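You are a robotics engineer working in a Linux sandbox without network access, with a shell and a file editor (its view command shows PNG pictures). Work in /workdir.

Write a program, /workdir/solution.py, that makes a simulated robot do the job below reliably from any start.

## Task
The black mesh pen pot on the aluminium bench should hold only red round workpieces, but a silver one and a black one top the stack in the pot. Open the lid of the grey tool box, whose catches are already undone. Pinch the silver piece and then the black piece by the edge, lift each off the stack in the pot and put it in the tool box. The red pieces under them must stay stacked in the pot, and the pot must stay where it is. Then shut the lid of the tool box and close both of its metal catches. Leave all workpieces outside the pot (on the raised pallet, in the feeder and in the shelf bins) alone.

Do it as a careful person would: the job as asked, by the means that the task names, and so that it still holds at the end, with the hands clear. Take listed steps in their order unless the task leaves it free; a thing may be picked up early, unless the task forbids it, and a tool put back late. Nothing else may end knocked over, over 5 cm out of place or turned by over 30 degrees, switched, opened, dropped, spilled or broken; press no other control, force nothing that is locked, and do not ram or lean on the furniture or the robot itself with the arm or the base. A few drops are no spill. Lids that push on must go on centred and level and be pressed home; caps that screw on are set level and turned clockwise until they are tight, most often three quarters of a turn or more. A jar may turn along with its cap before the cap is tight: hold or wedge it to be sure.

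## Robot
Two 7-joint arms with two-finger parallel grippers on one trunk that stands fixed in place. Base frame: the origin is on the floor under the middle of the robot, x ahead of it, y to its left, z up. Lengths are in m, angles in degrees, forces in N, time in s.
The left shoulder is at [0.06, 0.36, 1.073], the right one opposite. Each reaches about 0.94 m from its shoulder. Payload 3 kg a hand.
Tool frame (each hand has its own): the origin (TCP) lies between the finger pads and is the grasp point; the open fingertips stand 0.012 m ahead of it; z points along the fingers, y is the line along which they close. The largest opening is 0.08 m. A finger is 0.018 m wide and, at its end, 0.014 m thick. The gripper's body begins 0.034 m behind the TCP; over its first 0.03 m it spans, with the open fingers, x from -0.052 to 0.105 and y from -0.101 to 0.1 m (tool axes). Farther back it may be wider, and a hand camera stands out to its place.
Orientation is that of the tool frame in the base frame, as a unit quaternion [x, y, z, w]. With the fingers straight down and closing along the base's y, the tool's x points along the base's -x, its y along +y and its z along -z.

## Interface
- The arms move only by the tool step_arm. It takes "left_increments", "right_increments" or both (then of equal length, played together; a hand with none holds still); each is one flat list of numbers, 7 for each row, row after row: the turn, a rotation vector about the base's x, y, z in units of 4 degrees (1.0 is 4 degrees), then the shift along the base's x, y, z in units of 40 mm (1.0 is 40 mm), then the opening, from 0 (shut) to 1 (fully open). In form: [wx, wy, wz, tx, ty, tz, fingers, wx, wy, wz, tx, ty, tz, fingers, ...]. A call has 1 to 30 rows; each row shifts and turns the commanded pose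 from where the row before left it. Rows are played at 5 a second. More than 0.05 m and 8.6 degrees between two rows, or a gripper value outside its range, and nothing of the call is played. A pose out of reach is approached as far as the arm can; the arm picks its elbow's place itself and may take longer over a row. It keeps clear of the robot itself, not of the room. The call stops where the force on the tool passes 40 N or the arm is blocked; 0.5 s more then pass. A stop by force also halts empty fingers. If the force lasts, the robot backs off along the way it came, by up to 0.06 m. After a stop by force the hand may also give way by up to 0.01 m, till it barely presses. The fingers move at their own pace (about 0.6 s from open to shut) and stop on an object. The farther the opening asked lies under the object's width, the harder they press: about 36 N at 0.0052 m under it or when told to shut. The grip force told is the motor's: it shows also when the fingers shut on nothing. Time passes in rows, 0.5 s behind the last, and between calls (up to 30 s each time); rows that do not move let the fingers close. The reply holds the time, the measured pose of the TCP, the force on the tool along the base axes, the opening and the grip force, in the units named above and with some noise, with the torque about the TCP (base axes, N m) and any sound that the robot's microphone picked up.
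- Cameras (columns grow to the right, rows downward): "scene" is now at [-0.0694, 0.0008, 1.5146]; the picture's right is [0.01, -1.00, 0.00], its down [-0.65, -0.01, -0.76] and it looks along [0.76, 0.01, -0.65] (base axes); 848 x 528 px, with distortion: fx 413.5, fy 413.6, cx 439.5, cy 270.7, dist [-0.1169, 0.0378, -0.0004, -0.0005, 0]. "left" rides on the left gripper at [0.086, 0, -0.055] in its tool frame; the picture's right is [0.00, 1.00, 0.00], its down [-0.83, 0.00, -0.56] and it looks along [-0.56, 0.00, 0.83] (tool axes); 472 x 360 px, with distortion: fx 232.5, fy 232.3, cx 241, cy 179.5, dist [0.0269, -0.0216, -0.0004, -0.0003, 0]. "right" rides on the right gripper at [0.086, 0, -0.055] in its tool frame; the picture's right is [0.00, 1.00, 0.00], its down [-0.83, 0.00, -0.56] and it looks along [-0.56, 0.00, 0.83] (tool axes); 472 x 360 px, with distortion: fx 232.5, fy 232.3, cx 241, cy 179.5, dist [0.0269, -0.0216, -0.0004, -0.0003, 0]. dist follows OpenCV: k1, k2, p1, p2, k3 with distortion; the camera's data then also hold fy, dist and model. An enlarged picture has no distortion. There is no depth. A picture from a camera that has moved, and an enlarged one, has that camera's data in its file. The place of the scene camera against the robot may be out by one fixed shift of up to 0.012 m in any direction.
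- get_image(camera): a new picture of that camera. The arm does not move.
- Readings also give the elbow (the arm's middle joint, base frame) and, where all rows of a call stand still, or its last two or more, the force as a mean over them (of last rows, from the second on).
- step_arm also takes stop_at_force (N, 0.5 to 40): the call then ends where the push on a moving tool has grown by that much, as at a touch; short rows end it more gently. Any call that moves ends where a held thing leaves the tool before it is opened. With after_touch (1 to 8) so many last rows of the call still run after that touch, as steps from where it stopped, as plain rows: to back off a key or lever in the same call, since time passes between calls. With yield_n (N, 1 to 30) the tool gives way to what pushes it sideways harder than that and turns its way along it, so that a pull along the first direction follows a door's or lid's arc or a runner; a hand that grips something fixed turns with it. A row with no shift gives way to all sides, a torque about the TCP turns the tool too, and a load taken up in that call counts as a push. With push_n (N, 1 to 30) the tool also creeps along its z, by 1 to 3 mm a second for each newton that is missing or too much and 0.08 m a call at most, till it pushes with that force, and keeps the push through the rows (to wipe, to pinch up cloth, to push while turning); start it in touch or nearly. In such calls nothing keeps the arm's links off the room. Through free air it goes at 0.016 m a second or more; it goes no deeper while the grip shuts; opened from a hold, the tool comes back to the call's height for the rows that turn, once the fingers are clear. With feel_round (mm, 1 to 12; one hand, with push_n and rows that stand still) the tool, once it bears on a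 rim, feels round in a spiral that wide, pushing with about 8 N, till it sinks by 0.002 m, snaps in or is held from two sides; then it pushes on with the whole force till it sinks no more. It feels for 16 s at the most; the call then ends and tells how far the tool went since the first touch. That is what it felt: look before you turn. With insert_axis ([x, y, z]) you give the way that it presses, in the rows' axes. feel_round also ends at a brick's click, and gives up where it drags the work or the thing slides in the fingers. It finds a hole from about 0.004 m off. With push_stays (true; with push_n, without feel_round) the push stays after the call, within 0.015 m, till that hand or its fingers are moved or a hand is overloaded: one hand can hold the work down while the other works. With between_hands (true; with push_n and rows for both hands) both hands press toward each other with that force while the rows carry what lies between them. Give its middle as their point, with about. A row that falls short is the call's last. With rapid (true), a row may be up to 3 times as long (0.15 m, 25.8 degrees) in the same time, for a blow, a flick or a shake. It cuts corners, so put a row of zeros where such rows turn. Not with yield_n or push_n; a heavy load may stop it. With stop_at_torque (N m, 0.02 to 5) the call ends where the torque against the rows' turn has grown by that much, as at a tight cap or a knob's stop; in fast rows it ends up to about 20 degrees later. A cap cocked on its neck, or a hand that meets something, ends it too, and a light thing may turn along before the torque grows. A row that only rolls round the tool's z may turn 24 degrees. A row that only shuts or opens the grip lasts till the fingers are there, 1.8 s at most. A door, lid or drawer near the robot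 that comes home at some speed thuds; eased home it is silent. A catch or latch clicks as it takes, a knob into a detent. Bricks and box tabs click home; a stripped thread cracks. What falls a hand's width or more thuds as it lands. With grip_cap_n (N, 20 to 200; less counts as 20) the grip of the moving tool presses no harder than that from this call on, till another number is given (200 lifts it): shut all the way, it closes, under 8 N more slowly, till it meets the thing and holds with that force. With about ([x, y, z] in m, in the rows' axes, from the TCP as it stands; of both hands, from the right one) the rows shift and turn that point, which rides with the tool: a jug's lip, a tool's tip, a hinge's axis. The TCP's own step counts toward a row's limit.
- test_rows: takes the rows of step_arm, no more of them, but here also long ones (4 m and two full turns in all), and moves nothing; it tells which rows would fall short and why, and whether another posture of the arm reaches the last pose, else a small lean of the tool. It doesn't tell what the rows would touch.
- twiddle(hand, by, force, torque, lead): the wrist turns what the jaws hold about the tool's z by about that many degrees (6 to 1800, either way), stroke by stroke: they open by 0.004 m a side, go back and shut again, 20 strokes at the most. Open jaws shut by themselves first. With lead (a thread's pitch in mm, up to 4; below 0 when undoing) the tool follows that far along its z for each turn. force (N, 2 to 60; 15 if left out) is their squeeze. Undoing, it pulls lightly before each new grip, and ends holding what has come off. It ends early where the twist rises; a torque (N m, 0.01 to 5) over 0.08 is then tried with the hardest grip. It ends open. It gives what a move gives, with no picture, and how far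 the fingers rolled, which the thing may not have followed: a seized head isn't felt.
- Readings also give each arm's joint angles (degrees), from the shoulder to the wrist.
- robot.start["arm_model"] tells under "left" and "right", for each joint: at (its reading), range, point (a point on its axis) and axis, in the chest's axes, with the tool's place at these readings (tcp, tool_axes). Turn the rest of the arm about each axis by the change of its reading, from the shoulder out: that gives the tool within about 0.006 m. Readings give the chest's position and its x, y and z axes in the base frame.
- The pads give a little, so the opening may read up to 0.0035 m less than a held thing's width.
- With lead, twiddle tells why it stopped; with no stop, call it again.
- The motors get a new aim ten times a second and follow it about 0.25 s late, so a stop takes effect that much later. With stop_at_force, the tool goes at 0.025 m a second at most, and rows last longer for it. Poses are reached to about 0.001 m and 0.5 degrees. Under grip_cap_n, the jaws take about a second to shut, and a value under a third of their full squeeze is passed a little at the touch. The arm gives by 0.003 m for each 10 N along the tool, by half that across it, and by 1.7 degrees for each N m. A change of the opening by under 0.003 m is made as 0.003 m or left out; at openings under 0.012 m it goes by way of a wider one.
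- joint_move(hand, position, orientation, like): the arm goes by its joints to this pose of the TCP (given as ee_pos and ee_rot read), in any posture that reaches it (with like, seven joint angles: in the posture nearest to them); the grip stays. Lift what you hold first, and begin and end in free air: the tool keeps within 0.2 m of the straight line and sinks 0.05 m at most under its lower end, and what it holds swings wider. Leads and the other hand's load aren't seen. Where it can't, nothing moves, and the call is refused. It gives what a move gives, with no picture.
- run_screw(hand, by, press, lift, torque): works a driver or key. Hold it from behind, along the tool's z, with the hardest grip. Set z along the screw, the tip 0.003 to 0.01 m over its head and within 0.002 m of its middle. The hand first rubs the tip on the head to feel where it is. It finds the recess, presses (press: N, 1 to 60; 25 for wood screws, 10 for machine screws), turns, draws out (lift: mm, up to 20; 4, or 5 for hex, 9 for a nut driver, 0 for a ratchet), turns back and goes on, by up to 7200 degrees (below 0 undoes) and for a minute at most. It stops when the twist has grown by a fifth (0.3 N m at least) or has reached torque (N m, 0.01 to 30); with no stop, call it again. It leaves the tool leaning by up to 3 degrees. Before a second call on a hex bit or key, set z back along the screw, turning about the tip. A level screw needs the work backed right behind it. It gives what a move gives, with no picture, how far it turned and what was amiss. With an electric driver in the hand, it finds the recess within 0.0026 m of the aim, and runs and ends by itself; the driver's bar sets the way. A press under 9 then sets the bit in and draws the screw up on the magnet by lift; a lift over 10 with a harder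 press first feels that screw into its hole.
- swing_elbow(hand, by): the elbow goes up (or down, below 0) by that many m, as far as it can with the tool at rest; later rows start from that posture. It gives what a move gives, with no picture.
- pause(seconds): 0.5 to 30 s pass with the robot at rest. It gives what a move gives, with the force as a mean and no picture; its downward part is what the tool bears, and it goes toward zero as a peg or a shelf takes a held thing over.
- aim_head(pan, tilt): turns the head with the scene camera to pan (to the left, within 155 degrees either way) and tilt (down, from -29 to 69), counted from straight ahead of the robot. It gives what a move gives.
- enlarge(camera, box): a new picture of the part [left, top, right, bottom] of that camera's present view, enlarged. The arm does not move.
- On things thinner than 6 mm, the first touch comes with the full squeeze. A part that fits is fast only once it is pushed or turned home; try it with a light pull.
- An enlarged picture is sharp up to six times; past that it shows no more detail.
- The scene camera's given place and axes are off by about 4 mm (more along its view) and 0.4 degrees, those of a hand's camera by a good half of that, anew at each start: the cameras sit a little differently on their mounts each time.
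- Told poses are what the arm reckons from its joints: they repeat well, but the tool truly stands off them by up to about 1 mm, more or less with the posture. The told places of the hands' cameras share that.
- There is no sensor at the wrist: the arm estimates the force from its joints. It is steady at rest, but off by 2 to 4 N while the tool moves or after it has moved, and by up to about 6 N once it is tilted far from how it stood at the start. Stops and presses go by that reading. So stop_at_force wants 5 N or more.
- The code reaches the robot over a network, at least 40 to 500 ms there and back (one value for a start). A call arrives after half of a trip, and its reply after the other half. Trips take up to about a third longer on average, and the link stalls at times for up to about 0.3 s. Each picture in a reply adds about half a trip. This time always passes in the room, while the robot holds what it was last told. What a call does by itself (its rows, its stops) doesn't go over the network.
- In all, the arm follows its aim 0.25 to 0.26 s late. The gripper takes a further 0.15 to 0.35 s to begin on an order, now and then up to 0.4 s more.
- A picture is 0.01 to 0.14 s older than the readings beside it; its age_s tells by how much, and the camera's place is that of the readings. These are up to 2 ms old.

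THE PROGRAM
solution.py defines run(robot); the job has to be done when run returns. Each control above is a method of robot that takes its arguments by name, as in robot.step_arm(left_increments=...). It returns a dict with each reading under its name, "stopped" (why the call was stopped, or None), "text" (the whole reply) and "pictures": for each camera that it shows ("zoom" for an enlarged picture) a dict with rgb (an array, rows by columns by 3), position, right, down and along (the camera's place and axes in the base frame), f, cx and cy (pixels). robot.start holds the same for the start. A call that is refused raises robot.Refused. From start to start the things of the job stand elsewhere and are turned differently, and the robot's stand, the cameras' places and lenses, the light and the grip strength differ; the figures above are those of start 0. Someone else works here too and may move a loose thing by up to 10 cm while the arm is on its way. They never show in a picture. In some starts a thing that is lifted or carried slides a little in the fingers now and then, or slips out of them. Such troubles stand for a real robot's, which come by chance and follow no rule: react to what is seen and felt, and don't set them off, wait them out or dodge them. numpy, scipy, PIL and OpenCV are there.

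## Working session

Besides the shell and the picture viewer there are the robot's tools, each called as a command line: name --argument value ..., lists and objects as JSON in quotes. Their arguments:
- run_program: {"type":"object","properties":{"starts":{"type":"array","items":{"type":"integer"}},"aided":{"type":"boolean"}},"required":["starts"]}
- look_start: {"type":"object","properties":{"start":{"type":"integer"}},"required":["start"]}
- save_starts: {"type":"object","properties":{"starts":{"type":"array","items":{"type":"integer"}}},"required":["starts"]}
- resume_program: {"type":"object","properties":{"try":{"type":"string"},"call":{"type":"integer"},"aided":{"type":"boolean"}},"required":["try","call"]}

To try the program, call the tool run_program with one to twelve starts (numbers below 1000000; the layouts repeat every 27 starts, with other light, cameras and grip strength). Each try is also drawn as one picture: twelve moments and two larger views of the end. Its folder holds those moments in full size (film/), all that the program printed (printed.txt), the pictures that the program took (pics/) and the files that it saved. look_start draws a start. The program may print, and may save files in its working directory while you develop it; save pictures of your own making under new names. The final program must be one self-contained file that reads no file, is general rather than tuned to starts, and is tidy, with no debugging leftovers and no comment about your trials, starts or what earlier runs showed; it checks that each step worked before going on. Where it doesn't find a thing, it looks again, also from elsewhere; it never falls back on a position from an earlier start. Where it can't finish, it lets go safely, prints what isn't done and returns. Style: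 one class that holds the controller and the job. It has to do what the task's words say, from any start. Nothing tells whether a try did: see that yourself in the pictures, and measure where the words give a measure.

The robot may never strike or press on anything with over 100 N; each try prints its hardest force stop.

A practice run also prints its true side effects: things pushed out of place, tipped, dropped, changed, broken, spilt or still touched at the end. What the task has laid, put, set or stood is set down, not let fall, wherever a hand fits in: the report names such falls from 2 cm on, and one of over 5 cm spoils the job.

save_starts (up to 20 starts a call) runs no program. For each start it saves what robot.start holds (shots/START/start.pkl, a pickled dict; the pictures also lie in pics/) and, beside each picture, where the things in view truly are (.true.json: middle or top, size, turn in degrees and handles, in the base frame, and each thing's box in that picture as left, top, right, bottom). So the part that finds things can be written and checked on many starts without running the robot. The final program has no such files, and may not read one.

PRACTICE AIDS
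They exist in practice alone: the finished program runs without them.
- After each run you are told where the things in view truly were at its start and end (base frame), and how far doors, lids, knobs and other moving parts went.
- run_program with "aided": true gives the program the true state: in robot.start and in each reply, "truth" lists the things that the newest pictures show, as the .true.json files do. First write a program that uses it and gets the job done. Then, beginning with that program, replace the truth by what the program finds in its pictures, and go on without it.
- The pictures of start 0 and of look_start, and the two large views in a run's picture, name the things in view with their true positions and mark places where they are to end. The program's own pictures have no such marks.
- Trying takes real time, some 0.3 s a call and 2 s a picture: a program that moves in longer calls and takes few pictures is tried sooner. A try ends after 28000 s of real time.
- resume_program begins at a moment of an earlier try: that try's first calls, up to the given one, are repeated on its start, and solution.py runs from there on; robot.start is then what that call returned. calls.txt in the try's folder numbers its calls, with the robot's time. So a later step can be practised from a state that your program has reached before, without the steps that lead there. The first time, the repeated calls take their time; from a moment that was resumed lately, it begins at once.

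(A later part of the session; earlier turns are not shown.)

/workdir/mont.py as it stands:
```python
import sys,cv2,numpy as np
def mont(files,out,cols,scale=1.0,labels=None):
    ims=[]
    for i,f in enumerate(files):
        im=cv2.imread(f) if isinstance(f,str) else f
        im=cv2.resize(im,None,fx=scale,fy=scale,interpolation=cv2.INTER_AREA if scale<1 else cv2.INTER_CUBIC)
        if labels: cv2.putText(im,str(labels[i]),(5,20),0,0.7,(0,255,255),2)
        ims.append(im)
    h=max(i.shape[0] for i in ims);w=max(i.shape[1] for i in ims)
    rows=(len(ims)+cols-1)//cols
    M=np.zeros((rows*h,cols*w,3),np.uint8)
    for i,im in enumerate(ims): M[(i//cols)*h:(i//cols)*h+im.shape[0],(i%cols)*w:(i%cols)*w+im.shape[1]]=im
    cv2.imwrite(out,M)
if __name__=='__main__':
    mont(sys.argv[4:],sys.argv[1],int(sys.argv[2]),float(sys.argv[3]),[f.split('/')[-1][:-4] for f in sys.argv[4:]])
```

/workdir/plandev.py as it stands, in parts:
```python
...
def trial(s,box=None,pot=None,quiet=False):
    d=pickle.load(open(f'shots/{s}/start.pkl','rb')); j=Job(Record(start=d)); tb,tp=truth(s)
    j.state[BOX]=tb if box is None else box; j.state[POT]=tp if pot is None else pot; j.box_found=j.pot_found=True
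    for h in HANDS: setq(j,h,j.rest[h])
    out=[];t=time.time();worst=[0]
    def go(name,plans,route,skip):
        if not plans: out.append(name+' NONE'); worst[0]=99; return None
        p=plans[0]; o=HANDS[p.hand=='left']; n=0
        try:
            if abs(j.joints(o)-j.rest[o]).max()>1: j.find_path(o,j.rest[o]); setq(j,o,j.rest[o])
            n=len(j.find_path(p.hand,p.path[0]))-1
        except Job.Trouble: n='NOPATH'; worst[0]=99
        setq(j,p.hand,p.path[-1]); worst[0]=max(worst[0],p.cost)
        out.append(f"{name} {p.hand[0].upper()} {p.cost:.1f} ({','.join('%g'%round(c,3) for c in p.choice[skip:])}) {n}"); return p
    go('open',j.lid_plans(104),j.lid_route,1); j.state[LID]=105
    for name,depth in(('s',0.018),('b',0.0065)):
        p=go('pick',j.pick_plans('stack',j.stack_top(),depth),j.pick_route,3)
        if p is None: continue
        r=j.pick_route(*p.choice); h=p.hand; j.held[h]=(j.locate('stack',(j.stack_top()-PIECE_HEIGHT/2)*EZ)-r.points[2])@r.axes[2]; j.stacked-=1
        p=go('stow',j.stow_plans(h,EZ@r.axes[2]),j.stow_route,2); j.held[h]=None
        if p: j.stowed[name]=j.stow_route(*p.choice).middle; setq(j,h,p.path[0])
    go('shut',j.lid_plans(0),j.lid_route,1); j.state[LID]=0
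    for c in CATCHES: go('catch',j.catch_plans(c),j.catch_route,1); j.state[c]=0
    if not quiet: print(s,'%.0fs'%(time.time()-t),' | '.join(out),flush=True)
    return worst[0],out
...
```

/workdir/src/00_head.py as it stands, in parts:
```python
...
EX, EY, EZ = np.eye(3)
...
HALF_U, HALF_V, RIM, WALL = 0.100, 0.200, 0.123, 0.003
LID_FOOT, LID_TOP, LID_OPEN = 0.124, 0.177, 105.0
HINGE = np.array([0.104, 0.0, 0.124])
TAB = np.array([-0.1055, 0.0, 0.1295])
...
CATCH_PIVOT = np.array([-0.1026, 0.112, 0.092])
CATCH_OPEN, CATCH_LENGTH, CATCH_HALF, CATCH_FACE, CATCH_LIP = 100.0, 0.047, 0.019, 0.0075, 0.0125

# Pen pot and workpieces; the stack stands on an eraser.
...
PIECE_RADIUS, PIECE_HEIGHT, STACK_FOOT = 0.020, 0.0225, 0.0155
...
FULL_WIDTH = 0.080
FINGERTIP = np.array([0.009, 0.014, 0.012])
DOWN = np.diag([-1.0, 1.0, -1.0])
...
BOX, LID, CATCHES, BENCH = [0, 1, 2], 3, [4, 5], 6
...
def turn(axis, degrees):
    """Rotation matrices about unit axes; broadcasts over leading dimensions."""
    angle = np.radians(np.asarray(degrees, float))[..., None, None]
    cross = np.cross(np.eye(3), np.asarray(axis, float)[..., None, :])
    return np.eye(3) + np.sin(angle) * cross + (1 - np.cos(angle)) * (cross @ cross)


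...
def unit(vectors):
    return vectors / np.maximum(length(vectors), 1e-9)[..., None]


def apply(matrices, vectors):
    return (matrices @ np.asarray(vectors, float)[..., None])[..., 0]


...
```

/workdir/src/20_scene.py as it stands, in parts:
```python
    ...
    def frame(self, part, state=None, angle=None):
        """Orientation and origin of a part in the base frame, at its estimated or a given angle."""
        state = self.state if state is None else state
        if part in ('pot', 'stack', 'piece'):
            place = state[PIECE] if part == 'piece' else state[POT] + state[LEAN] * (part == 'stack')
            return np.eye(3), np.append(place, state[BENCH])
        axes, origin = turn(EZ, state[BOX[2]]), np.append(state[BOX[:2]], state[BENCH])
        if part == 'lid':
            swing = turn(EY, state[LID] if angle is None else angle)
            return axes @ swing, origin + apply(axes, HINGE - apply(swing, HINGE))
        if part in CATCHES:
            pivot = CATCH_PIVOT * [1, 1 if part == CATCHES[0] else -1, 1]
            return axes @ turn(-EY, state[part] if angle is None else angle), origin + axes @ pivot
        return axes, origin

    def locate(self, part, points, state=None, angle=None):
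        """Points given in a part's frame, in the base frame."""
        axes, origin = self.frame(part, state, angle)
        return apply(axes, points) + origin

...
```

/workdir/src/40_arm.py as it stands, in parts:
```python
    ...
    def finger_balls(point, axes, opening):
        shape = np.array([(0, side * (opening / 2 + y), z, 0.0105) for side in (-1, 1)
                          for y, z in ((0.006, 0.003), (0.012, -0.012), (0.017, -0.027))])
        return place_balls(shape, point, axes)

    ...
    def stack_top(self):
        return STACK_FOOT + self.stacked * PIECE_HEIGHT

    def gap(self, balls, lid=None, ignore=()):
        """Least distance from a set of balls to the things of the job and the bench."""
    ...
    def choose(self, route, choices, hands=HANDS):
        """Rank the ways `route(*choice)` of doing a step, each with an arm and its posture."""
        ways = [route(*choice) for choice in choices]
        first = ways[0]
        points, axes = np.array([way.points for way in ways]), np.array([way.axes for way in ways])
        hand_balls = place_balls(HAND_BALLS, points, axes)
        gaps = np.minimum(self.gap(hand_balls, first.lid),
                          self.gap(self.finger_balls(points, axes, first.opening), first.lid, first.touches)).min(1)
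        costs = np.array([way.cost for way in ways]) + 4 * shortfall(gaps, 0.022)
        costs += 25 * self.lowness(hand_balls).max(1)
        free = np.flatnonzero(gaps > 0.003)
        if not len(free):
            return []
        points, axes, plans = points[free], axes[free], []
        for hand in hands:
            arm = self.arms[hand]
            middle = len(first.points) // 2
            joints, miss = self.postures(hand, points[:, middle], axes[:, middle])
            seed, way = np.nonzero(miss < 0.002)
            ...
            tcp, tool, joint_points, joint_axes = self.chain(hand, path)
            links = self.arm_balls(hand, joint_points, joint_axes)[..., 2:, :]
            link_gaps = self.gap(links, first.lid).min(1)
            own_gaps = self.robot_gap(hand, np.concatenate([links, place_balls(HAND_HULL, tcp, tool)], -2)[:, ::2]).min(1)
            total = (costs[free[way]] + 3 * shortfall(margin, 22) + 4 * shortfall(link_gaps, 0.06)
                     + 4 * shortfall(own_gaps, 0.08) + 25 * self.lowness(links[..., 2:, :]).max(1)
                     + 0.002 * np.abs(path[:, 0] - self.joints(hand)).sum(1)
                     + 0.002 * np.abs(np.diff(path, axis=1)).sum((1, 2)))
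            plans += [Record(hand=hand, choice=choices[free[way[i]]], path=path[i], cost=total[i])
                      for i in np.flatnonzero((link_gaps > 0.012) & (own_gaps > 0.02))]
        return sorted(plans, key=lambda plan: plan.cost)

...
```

```bash
cd /workdir; cp src/50_routes.py v/routes_sweep.py; cat > src/50_routes.py <<'E'
    # ------------------------------------------------------------------ routes of the tool

    def make_route(self, part, points, axes, opening, touches, cost, lid=None):
        """A route given in a part's frame, in the base frame."""
        points = self.locate(part, np.array(points))
        axes = np.broadcast_to(self.frame(part)[0] @ axes, (len(points), 3, 3))
        return Record(points=points, axes=axes, opening=opening, touches=touches, cost=cost, lid=lid)

    def lid_route(self, end, roll, lean_shut, lean_open, standoff):
        """Pinch the lid's tab by its ends and swing it to an angle; the tab turns between the pads."""
        angles = np.linspace(self.state[LID], end, 11)
        leans = lean_shut + (lean_open - lean_shut) * angles / LID_OPEN
        swing, axes = turn(EY, angles), turn(EY, -leans) @ DOWN
        points = HINGE + apply(swing, TAB - HINGE) - apply(axes, (-0.006, 0, 0.009))
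        tips = points[:, None] + apply(axes[:, None], np.linspace(FINGERTIP * [-1, 0, 1], FINGERTIP * [1, 0, 1], 10))
        tips = (tips - HINGE) @ swing + HINGE
        too_deep = np.where(tips[..., 2] > LID_FOOT, tips[..., 0] + HALF_U + 0.0005, 0).max(1)
        points -= np.maximum(too_deep, 0)[:, None] * swing[..., 0]
        points = [points[0] - standoff * axes[0, :, 2], *points, points[-1] - 0.035 * axes[-1, :, 2]]
        keep = [0, *range(len(angles)), -1]
        cost = ((lean_shut - 38) / 25) ** 2 + (max(lean_open + 15, 0) / 25) ** 2 + 0.3 * (roll != 0) + 15 * (0.07 - standoff)
        return self.make_route('body', points, axes[keep] @ turn(EZ, roll), FULL_WIDTH, ('box',), cost, angles[keep])

    def catch_route(self, catch, roll, lean_shut, lean_open, standoff):
        """Pinch a catch by its sides and tip it up to where it snaps over."""
        angles = np.linspace(self.state[catch], CATCH_SNAP, 7)
        leans = lean_shut + (lean_open - lean_shut) * (angles - CATCH_SNAP) / (CATCH_OPEN - CATCH_SNAP)
        axes = turn(EY, -leans) @ DOWN
        points = self.catch_pivot(catch) + apply(turn(-EY, angles), CATCH_GRIP) - 0.003 * axes[..., 2]
        too_deep = (points + apply(axes, FINGERTIP * [-1, 0, 1]))[:, 0] + HALF_U + 0.003
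        points -= np.maximum(too_deep, 0)[:, None] * EX
        points = [points[0] - standoff * axes[0, :, 2], *points, points[-1] - 0.045 * axes[-1, :, 2]]
        keep = [0, *range(len(angles)), -1]
        cost = ((lean_shut - 30) / 30) ** 2 + ((lean_open - 10) / 40) ** 2 + 15 * (0.07 - standoff)
        return self.make_route('body', points, axes[keep] @ turn(EZ, roll), 0.06, ('box',), cost)

    def pick_route(self, part, top, depth, yaw, lean):
        """Come down on a piece whose top is at a height, till the fingertips are `depth` under it."""
        axes = turn(EZ, yaw) @ turn(EY, -lean) @ DOWN
        shift = np.clip(lean / 15, -1, 1) * 0.005
        corner = FINGERTIP * [np.sign(lean), 0, 1]
        grip = -(axes @ (shift, 0, FINGERTIP[2])) * [1, 1, 0] + (top - depth - (axes @ corner)[2]) * EZ
        points = [grip - back * axes[:, 2] for back in (0.07, 0.03, 0)]
        points += [grip - back * axes[:, 2] + 0.004 * EZ for back in (0, 0.025, 0.07)]
        route = self.make_route(part, points, axes, 0.056, ('pot', 'bench'), (lean / 14) ** 2)
        route.held, route.upright = ((top - PIECE_HEIGHT / 2) * EZ - grip) @ axes, axes[2]
        return route

    def stow_route(self, held, upright, u, v, yaw, lean, side_lean):
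        """Set a piece on the box's floor; `held` is its middle and `upright` its axis, in the tool frame."""
        axes = turn(EZ, yaw) @ turn(EY, -lean) @ turn(EX, side_lean) @ DOWN
        tilt = np.arccos(min(abs((axes @ upright)[2]), 1))
        middle = np.array([u, v, WALL + PIECE_HEIGHT / 2 * np.cos(tilt) + PIECE_RADIUS * np.sin(tilt)])
        point = middle - axes @ held
        points = [point + height * unit(EZ - axes[:, 2]) for height in (0.15, 0.10, 0.06)] + [point + 0.02 * EZ, point]
        route = self.make_route('body', points, axes, 0.056, ('box', 'bench'), (np.degrees(tilt) / 12) ** 2)
        route.middle = middle
        return route

    def lid_plans(self, end):
        choices = list(itertools.product([end], (0, 180), (22, 28, 34, 41, 50), (-50, -35, -20, -5, 8, 18), (0.07, 0.04)))
        return self.choose(self.lid_route, choices)

    def catch_plans(self, catch):
        choices = list(itertools.product([catch], (0, 180), (12, 18, 24, 30, 40, 50), (-12, -4, 4, 12, 22, 35, 50), (0.07, 0.045)))
        return self.choose(self.catch_route, choices)

    def pick_plans(self, part, top, depth):
        choices = list(itertools.product([part], [top], [depth], range(0, 360, 12), range(-40, 41, 8)))
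        return self.choose(self.pick_route, choices)

    def stow_plans(self, hand, held, upright):
        choices = [(held, upright, u, v, yaw + skew, lean, side_lean) for u, v, yaw, skew, lean, side_lean in itertools.product(
            (-0.055, -0.04, -0.025, -0.01, 0.01, 0.025, 0.04), (-0.075, -0.03, 0.03, 0.075), (0, 180), (0,), range(-24, 25, 8), (0, -14, 14))]
        return self.choose(self.stow_route, choices, [hand])

    def carry_plans(self, part, top, depth):
        """Ways to pick a piece up, ranked together with the best way to stow it afterwards."""
        plans, tried = [], set()
        for plan in self.pick_plans(part, top, depth):
            if plans and plan.cost > plans[0].cost - 1:
                break
            if (plan.hand, plan.choice[-1]) not in tried:
                tried.add((plan.hand, plan.choice[-1]))
                route = self.pick_route(*plan.choice)
                for stow in self.stow_plans(plan.hand, route.held, route.upright)[:1]:
                    plan.cost += stow.cost
                    plans = sorted(plans + [plan], key=lambda known: known.cost)
        return plans

E
python3 - <<'E'
import re
p='/workdir/src/00_head.py'; s=open(p).read()
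s=s.replace("CATCH_OPEN, CATCH_LENGTH, CATCH_HALF, CATCH_FACE, CATCH_LIP = 100.0, 0.047, 0.019, 0.0075, 0.0125\n","CATCH_GRIP = np.array([-0.0065, 0.0, 0.042])\nCATCH_LENGTH, CATCH_HALF, CATCH_FACE, CATCH_LIP = 0.047, 0.019, 0.0075, 0.0125\nCATCH_OPEN, CATCH_SNAP = 100.0, 6.0\n")
open(p,'w').write(s)
p='/workdir/src/20_scene.py'; s=open(p).read()
s=s.replace("""            pivot = CATCH_PIVOT * [1, 1 if part == CATCHES[0] else -1, 1]
            return axes @ turn(-EY, state[part] if angle is None else angle), origin + axes @ pivot
        return axes, origin
""","""            return axes @ turn(-EY, state[part]), origin + axes @ self.catch_pivot(part)
        return axes, origin

    @staticmethod
    def catch_pivot(catch):
        return CATCH_PIVOT * [1, 1 if catch == CATCHES[0] else -1, 1]
""")
open(p,'w').write(s)
p='/workdir/plandev.py'; s=open(p).read()
a=s.index("    for name,depth in"); b=s.index("        if p: j.stowed")
s=s[:a]+"""    for name,depth in(('s',0.014),('b',0.0065)):
        p=go('pick',j.carry_plans('stack',j.stack_top(),depth),j.pick_route,3)
        if p is None: continue
        r=j.pick_route(*p.choice); h=p.hand; j.held[h]=r.held; j.stacked-=1
        p=go('stow',j.stow_plans(h,r.held,r.upright),j.stow_route,2); j.held[h]=None
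"""+s[b:]
open(p,'w').write(s)
E
export OMP_NUM_THREADS=1; (python3 plandev.py $(seq 0 13) > v/p1.txt &  python3 plandev.py $(seq 14 26) > v/p2.txt; wait); cat v/p1.txt v/p2.txt | sed -e 's/open [^|]*| //; s/shut [^|]*| //'
```

```text
0 10s pick L 3.1 (240,0) 1 | stow L 1.9 (-0.025,0.03,180,0,0) 2 | pick L 2.8 (120,0) 2 | stow L 2.3 (0.025,0.075,0,0,0) 3 | catch R 4.9 (0,40,35,0.045) 2 | catch R 2.3 (0,40,35,0.07) 2
1 11s pick L 2.1 (204,0) 2 | stow L 1.5 (-0.025,0.075,180,0,0) 3 | pick L 1.4 (216,0) 3 | stow L 1.3 (-0.025,-0.03,180,0,0) 3 | catch L 3.4 (180,30,50,0.045) 2 | catch NONE
2 9s pick L 16.3 (264,40) 1 | stow L 6.6 (-0.055,-0.03,180,24,-14) 3 | pick L 15.1 (276,32) 4 | stow L 6.2 (0.04,0.075,0,16,0) 4 | catch R 2.2 (0,40,35,0.07) 1 | catch R 2.2 (0,40,35,0.07) 2
3 9s pick L 8.0 (336,24) 1 | stow L 3.5 (-0.04,-0.075,180,16,0) 2 | pick L 7.1 (336,24) 2 | stow L 3.0 (-0.04,0.03,180,16,0) 2 | catch R 2.1 (180,30,50,0.07) 2 | catch R 2.3 (180,30,50,0.07) 2
4 11s pick L 2.3 (264,0) 1 | stow L 1.6 (-0.025,0.075,180,0,0) 2 | pick L 1.4 (192,0) 2 | stow L 1.3 (-0.025,-0.03,180,0,0) 2 | catch R 2.3 (180,30,50,0.07) 2 | catch L 3.0 (180,30,50,0.07) 2
5 18s pick L 3.0 (264,0) 1 | stow L 2.2 (-0.025,0.075,180,0,0) 3 | pick R 3.2 (108,0) 3 | stow R 1.9 (0.025,-0.075,0,0,0) 2 | catch R 3.3 (0,50,35,0.07) 1 | catch R 2.4 (0,40,35,0.07) 2
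6 13s pick R 2.0 (96,0) 1 | stow R 1.5 (-0.025,0.075,180,0,0) 2 | pick R 1.6 (108,0) 2 | stow R 1.5 (-0.025,-0.03,180,0,0) 2 | catch L 2.5 (0,40,35,0.07) 1 | catch L 2.6 (0,40,35,0.07) 3
7 12s pick R 2.1 (120,0) 2 | stow R 1.6 (-0.025,0.075,180,0,0) 2 | pick R 1.6 (96,0) 2 | stow R 1.5 (-0.025,-0.03,180,0,0) 2 | catch L 2.5 (0,40,35,0.07) 1 | catch R 3.1 (0,40,35,0.07) 2
8 15s pick R 2.3 (72,0) 1 | stow R 1.9 (-0.025,0.075,180,0,0) 2 | pick R 2.2 (72,0) 1 | stow R 2.1 (-0.025,-0.03,180,0,0) 2 | catch L 3.0 (0,40,35,0.07) 1 | catch L 2.4 (0,40,35,0.07) 1
9 9s pick L 1.9 (288,0) 1 | stow L 1.5 (0.025,-0.03,0,0,0) 2 | pick L 1.6 (288,0) 2 | stow L 1.5 (0.025,0.075,0,0,0) 2 | catch L 2.5 (0,40,35,0.07) 1 | catch NONE
10 11s pick L 2.4 (312,0) 2 | stow L 1.6 (-0.025,0.075,180,0,0) 3 | pick L 1.6 (312,0) 3 | stow L 1.4 (0.025,0.075,0,0,0) 3 | catch L 2.6 (180,30,50,0.045) 2 | catch L 4.5 (0,24,22,0.07) 3
11 11s pick R 2.1 (192,0) 2 | stow R 1.7 (-0.025,0.075,180,0,0) 2 | pick R 1.6 (156,0) 2 | stow R 1.5 (-0.025,-0.03,180,0,0) 2 | catch R 2.2 (180,30,50,0.07) 2 | catch R 2.4 (180,40,50,0.07) 1
12 14s pick R 2.6 (312,0) 2 | stow R 2.1 (-0.025,-0.075,180,0,0) 2 | pick R 2.1 (312,8) 4 | stow R 1.6 (-0.025,0.03,180,0,0) 3 | catch R 2.1 (180,30,50,0.07) 1 | catch R 2.3 (180,30,50,0.07) 2
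13 11s pick R 2.0 (156,0) 2 | stow R 1.6 (-0.025,0.075,180,0,0) 2 | pick R 1.5 (132,0) 2 | stow R 1.4 (-0.025,-0.03,180,0,0) 2 | catch L 2.5 (0,40,35,0.07) 1 | catch L 2.3 (0,40,35,0.07) 2
14 11s pick L 2.2 (276,0) 2 | stow L 1.6 (-0.025,0.075,180,0,0) 3 | pick L 1.5 (276,0) 3 | stow L 1.4 (-0.025,-0.03,180,0,0) 3 | catch L 5.2 (0,24,22,0.07) 3 | catch NONE
15 12s pick R 11.8 (324,32) 2 | stow R 5.3 (0.04,-0.075,0,16,0) NOPATH | pick R 10.1 (324,24) 3 | stow R 3.9 (0.04,0.03,0,16,0) 3 | catch R 2.1 (0,40,35,0.07) 1 | catch NONE
16 21s pick R 9.8 (240,16) 2 | stow R 4.1 (0.04,-0.075,0,16,0) 1 | pick L 9.8 (120,-8) 1 | stow L 7.7 (-0.01,-0.03,180,-8,-14) 2 | catch R 2.1 (180,30,50,0.07) 1 | catch R 2.6 (0,40,35,0.07) 2
17 11s pick R 2.0 (120,0) 1 | stow R 1.4 (-0.025,0.075,180,0,0) 2 | pick R 1.5 (108,0) 2 | stow R 1.4 (-0.025,-0.03,180,0,0) 2 | catch L 2.5 (0,40,35,0.07) 1 | catch L 2.4 (0,40,35,0.07) 2
18 12s pick R 2.0 (108,0) 1 | stow R 1.5 (-0.025,0.075,180,0,0) 2 | pick R 1.6 (108,0) 2 | stow R 1.4 (-0.025,-0.03,180,0,0) 2 | catch L 2.5 (0,40,35,0.07) 1 | catch NONE
19 15s pick R 2.6 (96,0) 2 | stow R 2.0 (-0.025,-0.075,180,0,0) 3 | pick R 2.2 (312,0) 3 | stow R 1.7 (-0.025,0.03,180,0,0) 3 | catch R 2.2 (0,40,35,0.07) 1 | catch R 2.2 (0,40,35,0.07) 2
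20 9s pick L 2.7 (264,0) 1 | stow L 1.5 (-0.025,-0.075,180,0,0) 3 | pick L 1.5 (192,0) 3 | stow L 1.2 (-0.025,0.03,180,0,0) 3 | catch R 2.3 (180,30,50,0.07) 2 | catch L 3.0 (0,40,35,0.07) 2
21 9s pick L 1.9 (204,0) 2 | stow L 1.5 (-0.025,0.075,180,0,0) 2 | pick L 1.5 (204,0) 3 | stow L 1.4 (-0.025,-0.03,180,0,0) 2 | catch L 2.2 (180,30,50,0.07) 1 | catch L 2.2 (180,30,50,0.07) 2
22 11s pick L 3.6 (240,8) 1 | stow L 2.0 (-0.04,0.075,180,8,0) 2 | pick L 3.0 (288,8) 3 | stow L 1.9 (0.025,0.03,0,0,0) 3 | catch R 2.7 (0,40,35,0.07) 1 | catch R 2.2 (0,40,35,0.07) 2
23 8s pick L 2.0 (180,0) 2 | stow L 1.5 (-0.025,0.075,180,0,0) 3 | pick L 1.5 (180,0) 3 | stow L 1.4 (-0.025,-0.03,180,0,0) 3 | catch L 2.5 (180,30,50,0.07) 1 | catch L 2.9 (180,30,50,0.045) 2
24 11s pick L 2.1 (240,0) 2 | stow L 1.5 (-0.025,0.075,180,0,0) 3 | pick L 1.5 (240,0) 3 | stow L 1.4 (-0.025,-0.03,180,0,0) 3 | catch L 5.1 (0,24,22,0.07) 3 | catch R 5.6 (0,40,35,0.045) 2
25 8s pick L 2.4 (300,8) 2 | stow L 1.6 (-0.04,0.075,180,8,0) 4 | pick L 1.9 (300,8) 4 | stow L 1.4 (-0.025,-0.03,180,0,0) 3 | catch L 2.1 (180,30,50,0.07) 1 | catch R 2.7 (0,40,35,0.07) 1
26 8s pick L 1.9 (312,0) 2 | stow L 1.3 (0.025,-0.03,0,0,0) 2 | pick L 1.4 (300,0) 2 | stow L 1.2 (0.025,0.075,0,0,0) 2 | catch NONE | catch R 4.0 (0,30,22,0.07) 4
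```

```bash
cd /workdir; python3 - <<'E'
p='/workdir/src/50_routes.py'; s=open(p).read()
a=s.index("    def catch_route"); b=s.index("    def pick_route")
s=s[:a]+'''    def catch_route(self, catch, roll, lean, side_lean, finger):
        """Bring a finger (0: both, shut) under a catch's lip and tip the catch up till it snaps over."""
        axes = turn(EX, side_lean) @ turn(EY, -lean) @ DOWN @ turn(EZ, roll)
        corners = FINGERTIP * np.array([(-1, -1, 1), (-1, 1, 1), (1, -1, 1), (1, 1, 1)])
        if finger:
            corners[:, 1] = (corners[:, 1] + finger * (FULL_WIDTH + FINGERTIP[1])) / 2
        corners = apply(axes, corners)
        facing = unit(np.cross(axes[:, 2], EY))
        leading = np.exp((corners @ facing - (corners @ facing).max()) / 0.0007)
        contact = leading @ corners / leading.sum() - 0.010 * axes[:, 2]
        swing = turn(-EY, np.linspace(CATCH_OPEN, 2, 8))
        points = apply(swing, (-CATCH_LIP, 0, CATCH_LENGTH - 0.001)) - contact
        too_deep = ((points[:, None] + corners) @ swing)[..., 0].max(1) + CATCH_FACE
        points -= np.maximum(too_deep, 0)[:, None] * swing[..., 0]
        under = points[0] - 0.016 * EZ
        points = [under - 0.085 * axes[:, 2], under - 0.04 * axes[:, 2], under, *points,
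                  points[-1] - 0.025 * EX - 0.035 * axes[:, 2]]
        cost = ((lean - 38) / 13) ** 2 + (side_lean / 35) ** 2 + 0.4 * abs(np.sin(np.radians(roll))) + 0.8 * abs(finger)
        if finger * axes[0, 1] < -0.01:
            cost = np.inf
        return self.make_route('body', points + self.catch_pivot(catch), axes, abs(finger) * FULL_WIDTH, ('box',), cost)

'''+s[b:]
a=s.index("        choices = list(itertools.product([catch]"); b=s.index("        return self.choose(self.catch_route")
s=s[:a]+'''        choices = list(itertools.product([catch], (0, 180, 90, -90, 35, -35, 145, -145), (28, 34, 41, 50),
                                         range(-48, 49, 16), (0, -1, 1)))
'''+s[b:]
open(p,'w').write(s)
p='/workdir/src/00_head.py'; s=open(p).read()
s=s.replace("CATCH_GRIP = np.array([-0.0065, 0.0, 0.042])\nCATCH_LENGTH, CATCH_HALF, CATCH_FACE, CATCH_LIP = 0.047, 0.019, 0.0075, 0.0125\nCATCH_OPEN, CATCH_SNAP = 100.0, 6.0\n","CATCH_OPEN, CATCH_LENGTH, CATCH_HALF, CATCH_FACE, CATCH_LIP = 100.0, 0.047, 0.019, 0.0075, 0.0125\n")
open(p,'w').write(s)
p='/workdir/src/40_arm.py'; s=open(p).read()
s=s.replace("""        gaps = np.minimum(self.gap(hand_balls, first.lid),
                          self.gap(self.finger_balls(points, axes, first.opening), first.lid, first.touches)).min(1)
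""","""        finger_balls = np.array([self.finger_balls(way.points, way.axes, way.opening) for way in ways])
        gaps = np.minimum(self.gap(hand_balls, first.lid), self.gap(finger_balls, first.lid, first.touches)).min(1)
""").replace("free = np.flatnonzero(gaps > 0.003)","free = np.flatnonzero((gaps > 0.003) & np.isfinite(costs))")
s=s.replace("path=path[i], cost=total[i])","path=path[i], cost=total[i], info=(gaps[free[way[i]]]*1e3, link_gaps[i]*1e3, own_gaps[i]*1e3, margin[i]))")
open(p,'w').write(s)
p='/workdir/plandev.py'; s=open(p).read()
s=s.replace("""{n}"); return p""","""{n} {np.round(p.info).astype(int).tolist()}"); return p""")
open(p,'w').write(s)
E
export OMP_NUM_THREADS=1; (python3 plandev.py 1 2 9 14 24 > v/p1.txt &  python3 plandev.py 15 16 18 26 0 > v/p2.txt; wait); cat v/p1.txt v/p2.txt | sed -e 's/shut [^|]*| //'
```

```text
1 14s open L 2.1 (180,34,-5,0.07) 2 [20, 123, 56, 24] | pick L 2.1 (204,0) 2 [23, 141, 190, 26] | stow L 1.5 (-0.025,0.075,180,0,0) 3 [10, 50, 156, 43] | pick L 1.4 (216,0) 3 [28, 138, 190, 26] | stow L 1.3 (-0.025,-0.03,180,0,0) 3 [11, 57, 139, 63] | catch L 3.6 (-145,34,0,0) 1 [10, 87, 63, 26] | catch L 10.0 (-145,50,-48,0) 2 [4, 63, 27, 48]
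2 11s open R 1.8 (0,41,-20,0.07) 1 [13, 128, 154, 45] | pick L 16.3 (264,40) 1 [12, 51, 228, 34] | stow L 6.6 (-0.055,-0.03,180,24,-14) 3 [11, 15, 183, 58] | pick L 15.1 (276,32) 4 [7, 28, 223, 29] | stow L 6.2 (0.04,0.075,0,16,0) 4 [9, 22, 160, 12] | catch R 2.7 (0,41,0,0) 1 [16, 88, 193, 32] | catch R 2.8 (0,41,0,0) 1 [16, 88, 193, 53]
9 11s open L 2.7 (0,41,8,0.07) 1 [13, 128, 183, 17] | pick L 1.9 (288,0) 1 [31, 160, 190, 45] | stow L 1.5 (0.025,-0.03,0,0,0) 2 [10, 59, 190, 53] | pick L 1.6 (288,0) 2 [39, 154, 190, 45] | stow L 1.5 (0.025,0.075,0,0,0) 2 [11, 58, 189, 29] | catch L 3.1 (0,41,0,0) 1 [16, 81, 202, 33] | catch L 5.3 (0,34,0,1) 2 [7, 74, 215, 33]
14 13s open L 3.0 (180,28,8,0.07) 2 [15, 119, 59, 22] | pick L 2.2 (276,0) 2 [21, 127, 189, 30] | stow L 1.6 (-0.025,0.075,180,0,0) 3 [10, 49, 151, 58] | pick L 1.5 (276,0) 3 [21, 124, 189, 30] | stow L 1.4 (-0.025,-0.03,180,0,0) 3 [11, 56, 146, 51] | catch L 4.7 (180,50,-16,0) 3 [20, 109, 29, 45] | catch R 7.7 (0,34,48,-1) 1 [11, 88, 145, 4]
24 12s open L 4.2 (180,28,18,0.07) 2 [15, 119, 50, 19] | pick L 2.1 (240,0) 2 [21, 104, 189, 39] | stow L 1.5 (-0.025,0.075,180,0,0) 3 [10, 49, 152, 63] | pick L 1.5 (240,0) 3 [21, 101, 189, 39] | stow L 1.4 (-0.025,-0.03,180,0,0) 3 [11, 56, 149, 42] | catch L 5.3 (180,41,-32,0) 3 [6, 80, 67, 40] | catch R 6.5 (0,41,0,1) 2 [16, 88, 189, 4]
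15 14s open R 1.6 (180,34,-5,0.07) 1 [20, 124, 162, 21] | pick R 11.8 (324,32) 2 [15, 54, 69, 13] | stow R 5.3 (0.04,-0.075,0,16,0) NOPATH [5, 45, 193, 45] | pick R 10.1 (324,24) 3 [7, 30, 87, 17] | stow R 3.9 (0.04,0.03,0,16,0) 3 [7, 37, 196, 58] | catch R 2.7 (0,41,0,0) 1 [16, 88, 217, 51] | catch R 3.5 (0,34,-16,0) 1 [11, 58, 199, 24]
16 24s open R 1.5 (180,34,-20,0.07) 1 [20, 127, 114, 32] | pick R 9.8 (240,16) 2 [28, 13, 139, 10] | stow R 4.1 (0.04,-0.075,0,16,0) 1 [5, 52, 216, 14] | pick L 9.8 (120,-8) 1 [12, 60, 225, 22] | stow L 7.7 (-0.01,-0.03,180,-8,-14) 2 [3, 14, 139, 58] | catch R 2.6 (180,50,0,0) 2 [20, 108, 196, 51] | catch R 3.1 (180,50,-16,0) 1 [20, 107, 192, 20]
18 14s open R 2.2 (180,28,-20,0.07) 2 [15, 119, 165, 17] | pick R 2.0 (108,0) 1 [31, 114, 156, 21] | stow R 1.5 (-0.025,0.075,180,0,0) 2 [10, 50, 193, 51] | pick R 1.6 (108,0) 2 [39, 111, 157, 23] | stow R 1.4 (-0.025,-0.03,180,0,0) 2 [11, 59, 172, 57] | catch L 3.1 (0,41,0,0) 1 [16, 73, 201, 33] | catch L 4.1 (0,34,0,1) 2 [13, 75, 210, 33]
26 10s open L 3.0 (0,34,-5,0.07) 1 [9, 124, 186, 26] | pick L 1.9 (312,0) 2 [31, 156, 191, 33] | stow L 1.3 (0.025,-0.03,0,0,0) 2 [10, 59, 187, 45] | pick L 1.4 (300,0) 2 [39, 141, 191, 33] | stow L 1.2 (0.025,0.075,0,0,0) 2 [11, 69, 189, 62] | catch L 5.6 (-35,28,-16,0) 1 [5, 72, 194, 57] | catch L 4.4 (-35,34,-16,0) 2 [11, 73, 190, 15]
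0 11s open R 2.4 (0,41,-5,0.07) 1 [13, 128, 190, 19] | pick L 3.1 (240,0) 1 [31, 41, 229, 28] | stow L 1.9 (-0.025,0.03,180,0,0) 2 [10, 53, 170, 43] | pick L 2.8 (120,0) 2 [20, 52, 232, 24] | stow L 2.3 (0.025,0.075,0,0,0) 3 [11, 55, 80, 27] | catch R 4.4 (0,34,16,0) 1 [11, 71, 161, 12] | catch R 2.9 (0,41,0,0) 2 [16, 88, 203, 38]
```

```bash
cd /workdir; ls runs/*/ | head -50; ls runs/003_start1/pics | grep png | tr '\n' ' '; ls runs/005_start23/pics | grep png| tr '\n' ' '; cat shots/0/pics/000_scene.true.json | head -c 2500
```

```text
runs/003_start1/:
calls.txt
film
film.png
pics
printed.txt
solution.py

runs/004_start1/:
calls.txt
film
film.png
pics
printed.txt
solution.py

runs/005_start23/:
calls.txt
film
film.png
pics
printed.txt
solution.py

runs/006_start23/:
calls.txt
film
film.png
pics
printed.txt
solution.py

runs/007_start23/:
calls.txt
film
film.png
log.pkl
pics
printed.txt
solution.py

runs/008_start23/:
calls.txt
film
film.png
pics
printed.txt
solution.py
000_left.png 000_right.png 000_scene.png 001_zoom.png 002_zoom.png 003_zoom.png 004_zoom.png 005_scene.png 009_zoom.png 010_zoom.png 000_left.png 000_right.png 000_scene.png 003_zoom.png 006_zoom.png 008_scene.png 011_scene.png 014_scene.png 017_scene.png 020_scene.png 023_scene.png 026_scene.png 029_scene.png 030_zoom.png 033_scene.png 034_zoom.png 036_zoom.png 037_scene.png {"time_s": 0.0, "things": [{"name": "tool box lid", "centre": [0.564, -0.193, 0.946], "handles": [[0.513, -0.287, 0.91]], "moves": "turns", "axis": [-0.88, 0.48, 0.0], "pivot": [0.614, -0.101, 0.904], "now": -0.0, "shut_open": [0.0, 105.0], "box": [450, 219, 609, 389]}, {"name": "round workpiece", "centre": [0.58, 0.16, 0.897], "size": [0.04, 0.04, 0.022], "yaw": -90.0, "tilt": 0, "foot_top_z": [0.885, 0.908], "box": [363, 285,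 383, 305]}, {"name": "tool box", "centre": [0.563, -0.195, 0.841], "size": [0.208, 0.4, 0.123], "yaw": 62.0, "tilt": 0, "foot_top_z": [0.78, 0.903], "box": [450, 265, 602, 425]}, {"name": "round workpiece", "centre": [0.58, 0.16, 0.874], "size": [0.04, 0.04, 0.022], "yaw": -90.0, "tilt": 0, "foot_top_z": [0.863, 0.885], "box": [365, 299, 384, 313]}, {"name": "tool box left catch", "centre": [0.404, -0.254, 0.861], "handles": [[0.396, -0.267, 0.852]], "moves": "turns", "axis": [0.88, -0.48, 0.0], "pivot": [0.416, -0.23, 0.872], "now": 100.0, "shut_open": [0.0, 100.0], "box": [560, 357, 592, 386]}, {"name": "tool box right catch", "centre": [0.6, -0.361, 0.861], "handles": [[0.593, -0.374, 0.852]], "moves": "turns", "axis": [0.88, -0.48, 0.0], "pivot": [0.613, -0.337, 0.872], "now": 100.0, "shut_open": [0.0, 100.0], "box": [589, 288, 615, 312]}, {"name": "round workpiece", "centre": [0.58, 0.16, 0.852], "size": [0.04, 0.04, 0.022], "yaw": -90.0, "tilt": 0, "foot_top_z": [0.84, 0.863], "box": [366, 306, 384, 320]}]}
```

```bash
cd /workdir; python3 mont.py v/m.png 3 0.6 runs/003_start1/pics/00[1-4]_zoom.png runs/003_start1/pics/009_zoom.png runs/003_start1/pics/010_zoom.png; python3 - <<'E'
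import json,cv2,numpy as np
from mont import mont
ims=[]
for s in range(27):
    im=cv2.imread(f'shots/{s}/pics/000_scene.png'); T=json.load(open(f'shots/{s}/pics/000_scene.true.json'))['things']
    b=[t['box'] for t in T if t['name'] in('round workpiece',) and t['centre'][2]>0.89 and t['centre'][2]<0.9]
    if not b: continue
    x,y=(b[0][0]+b[0][2])//2,b[0][1]; c=im[max(y-10,0):y+70,x-32:x+32]; ims.append(c)
mont(ims,'v/m2.png',9,2.6)
E
```

```text
(no output)
```

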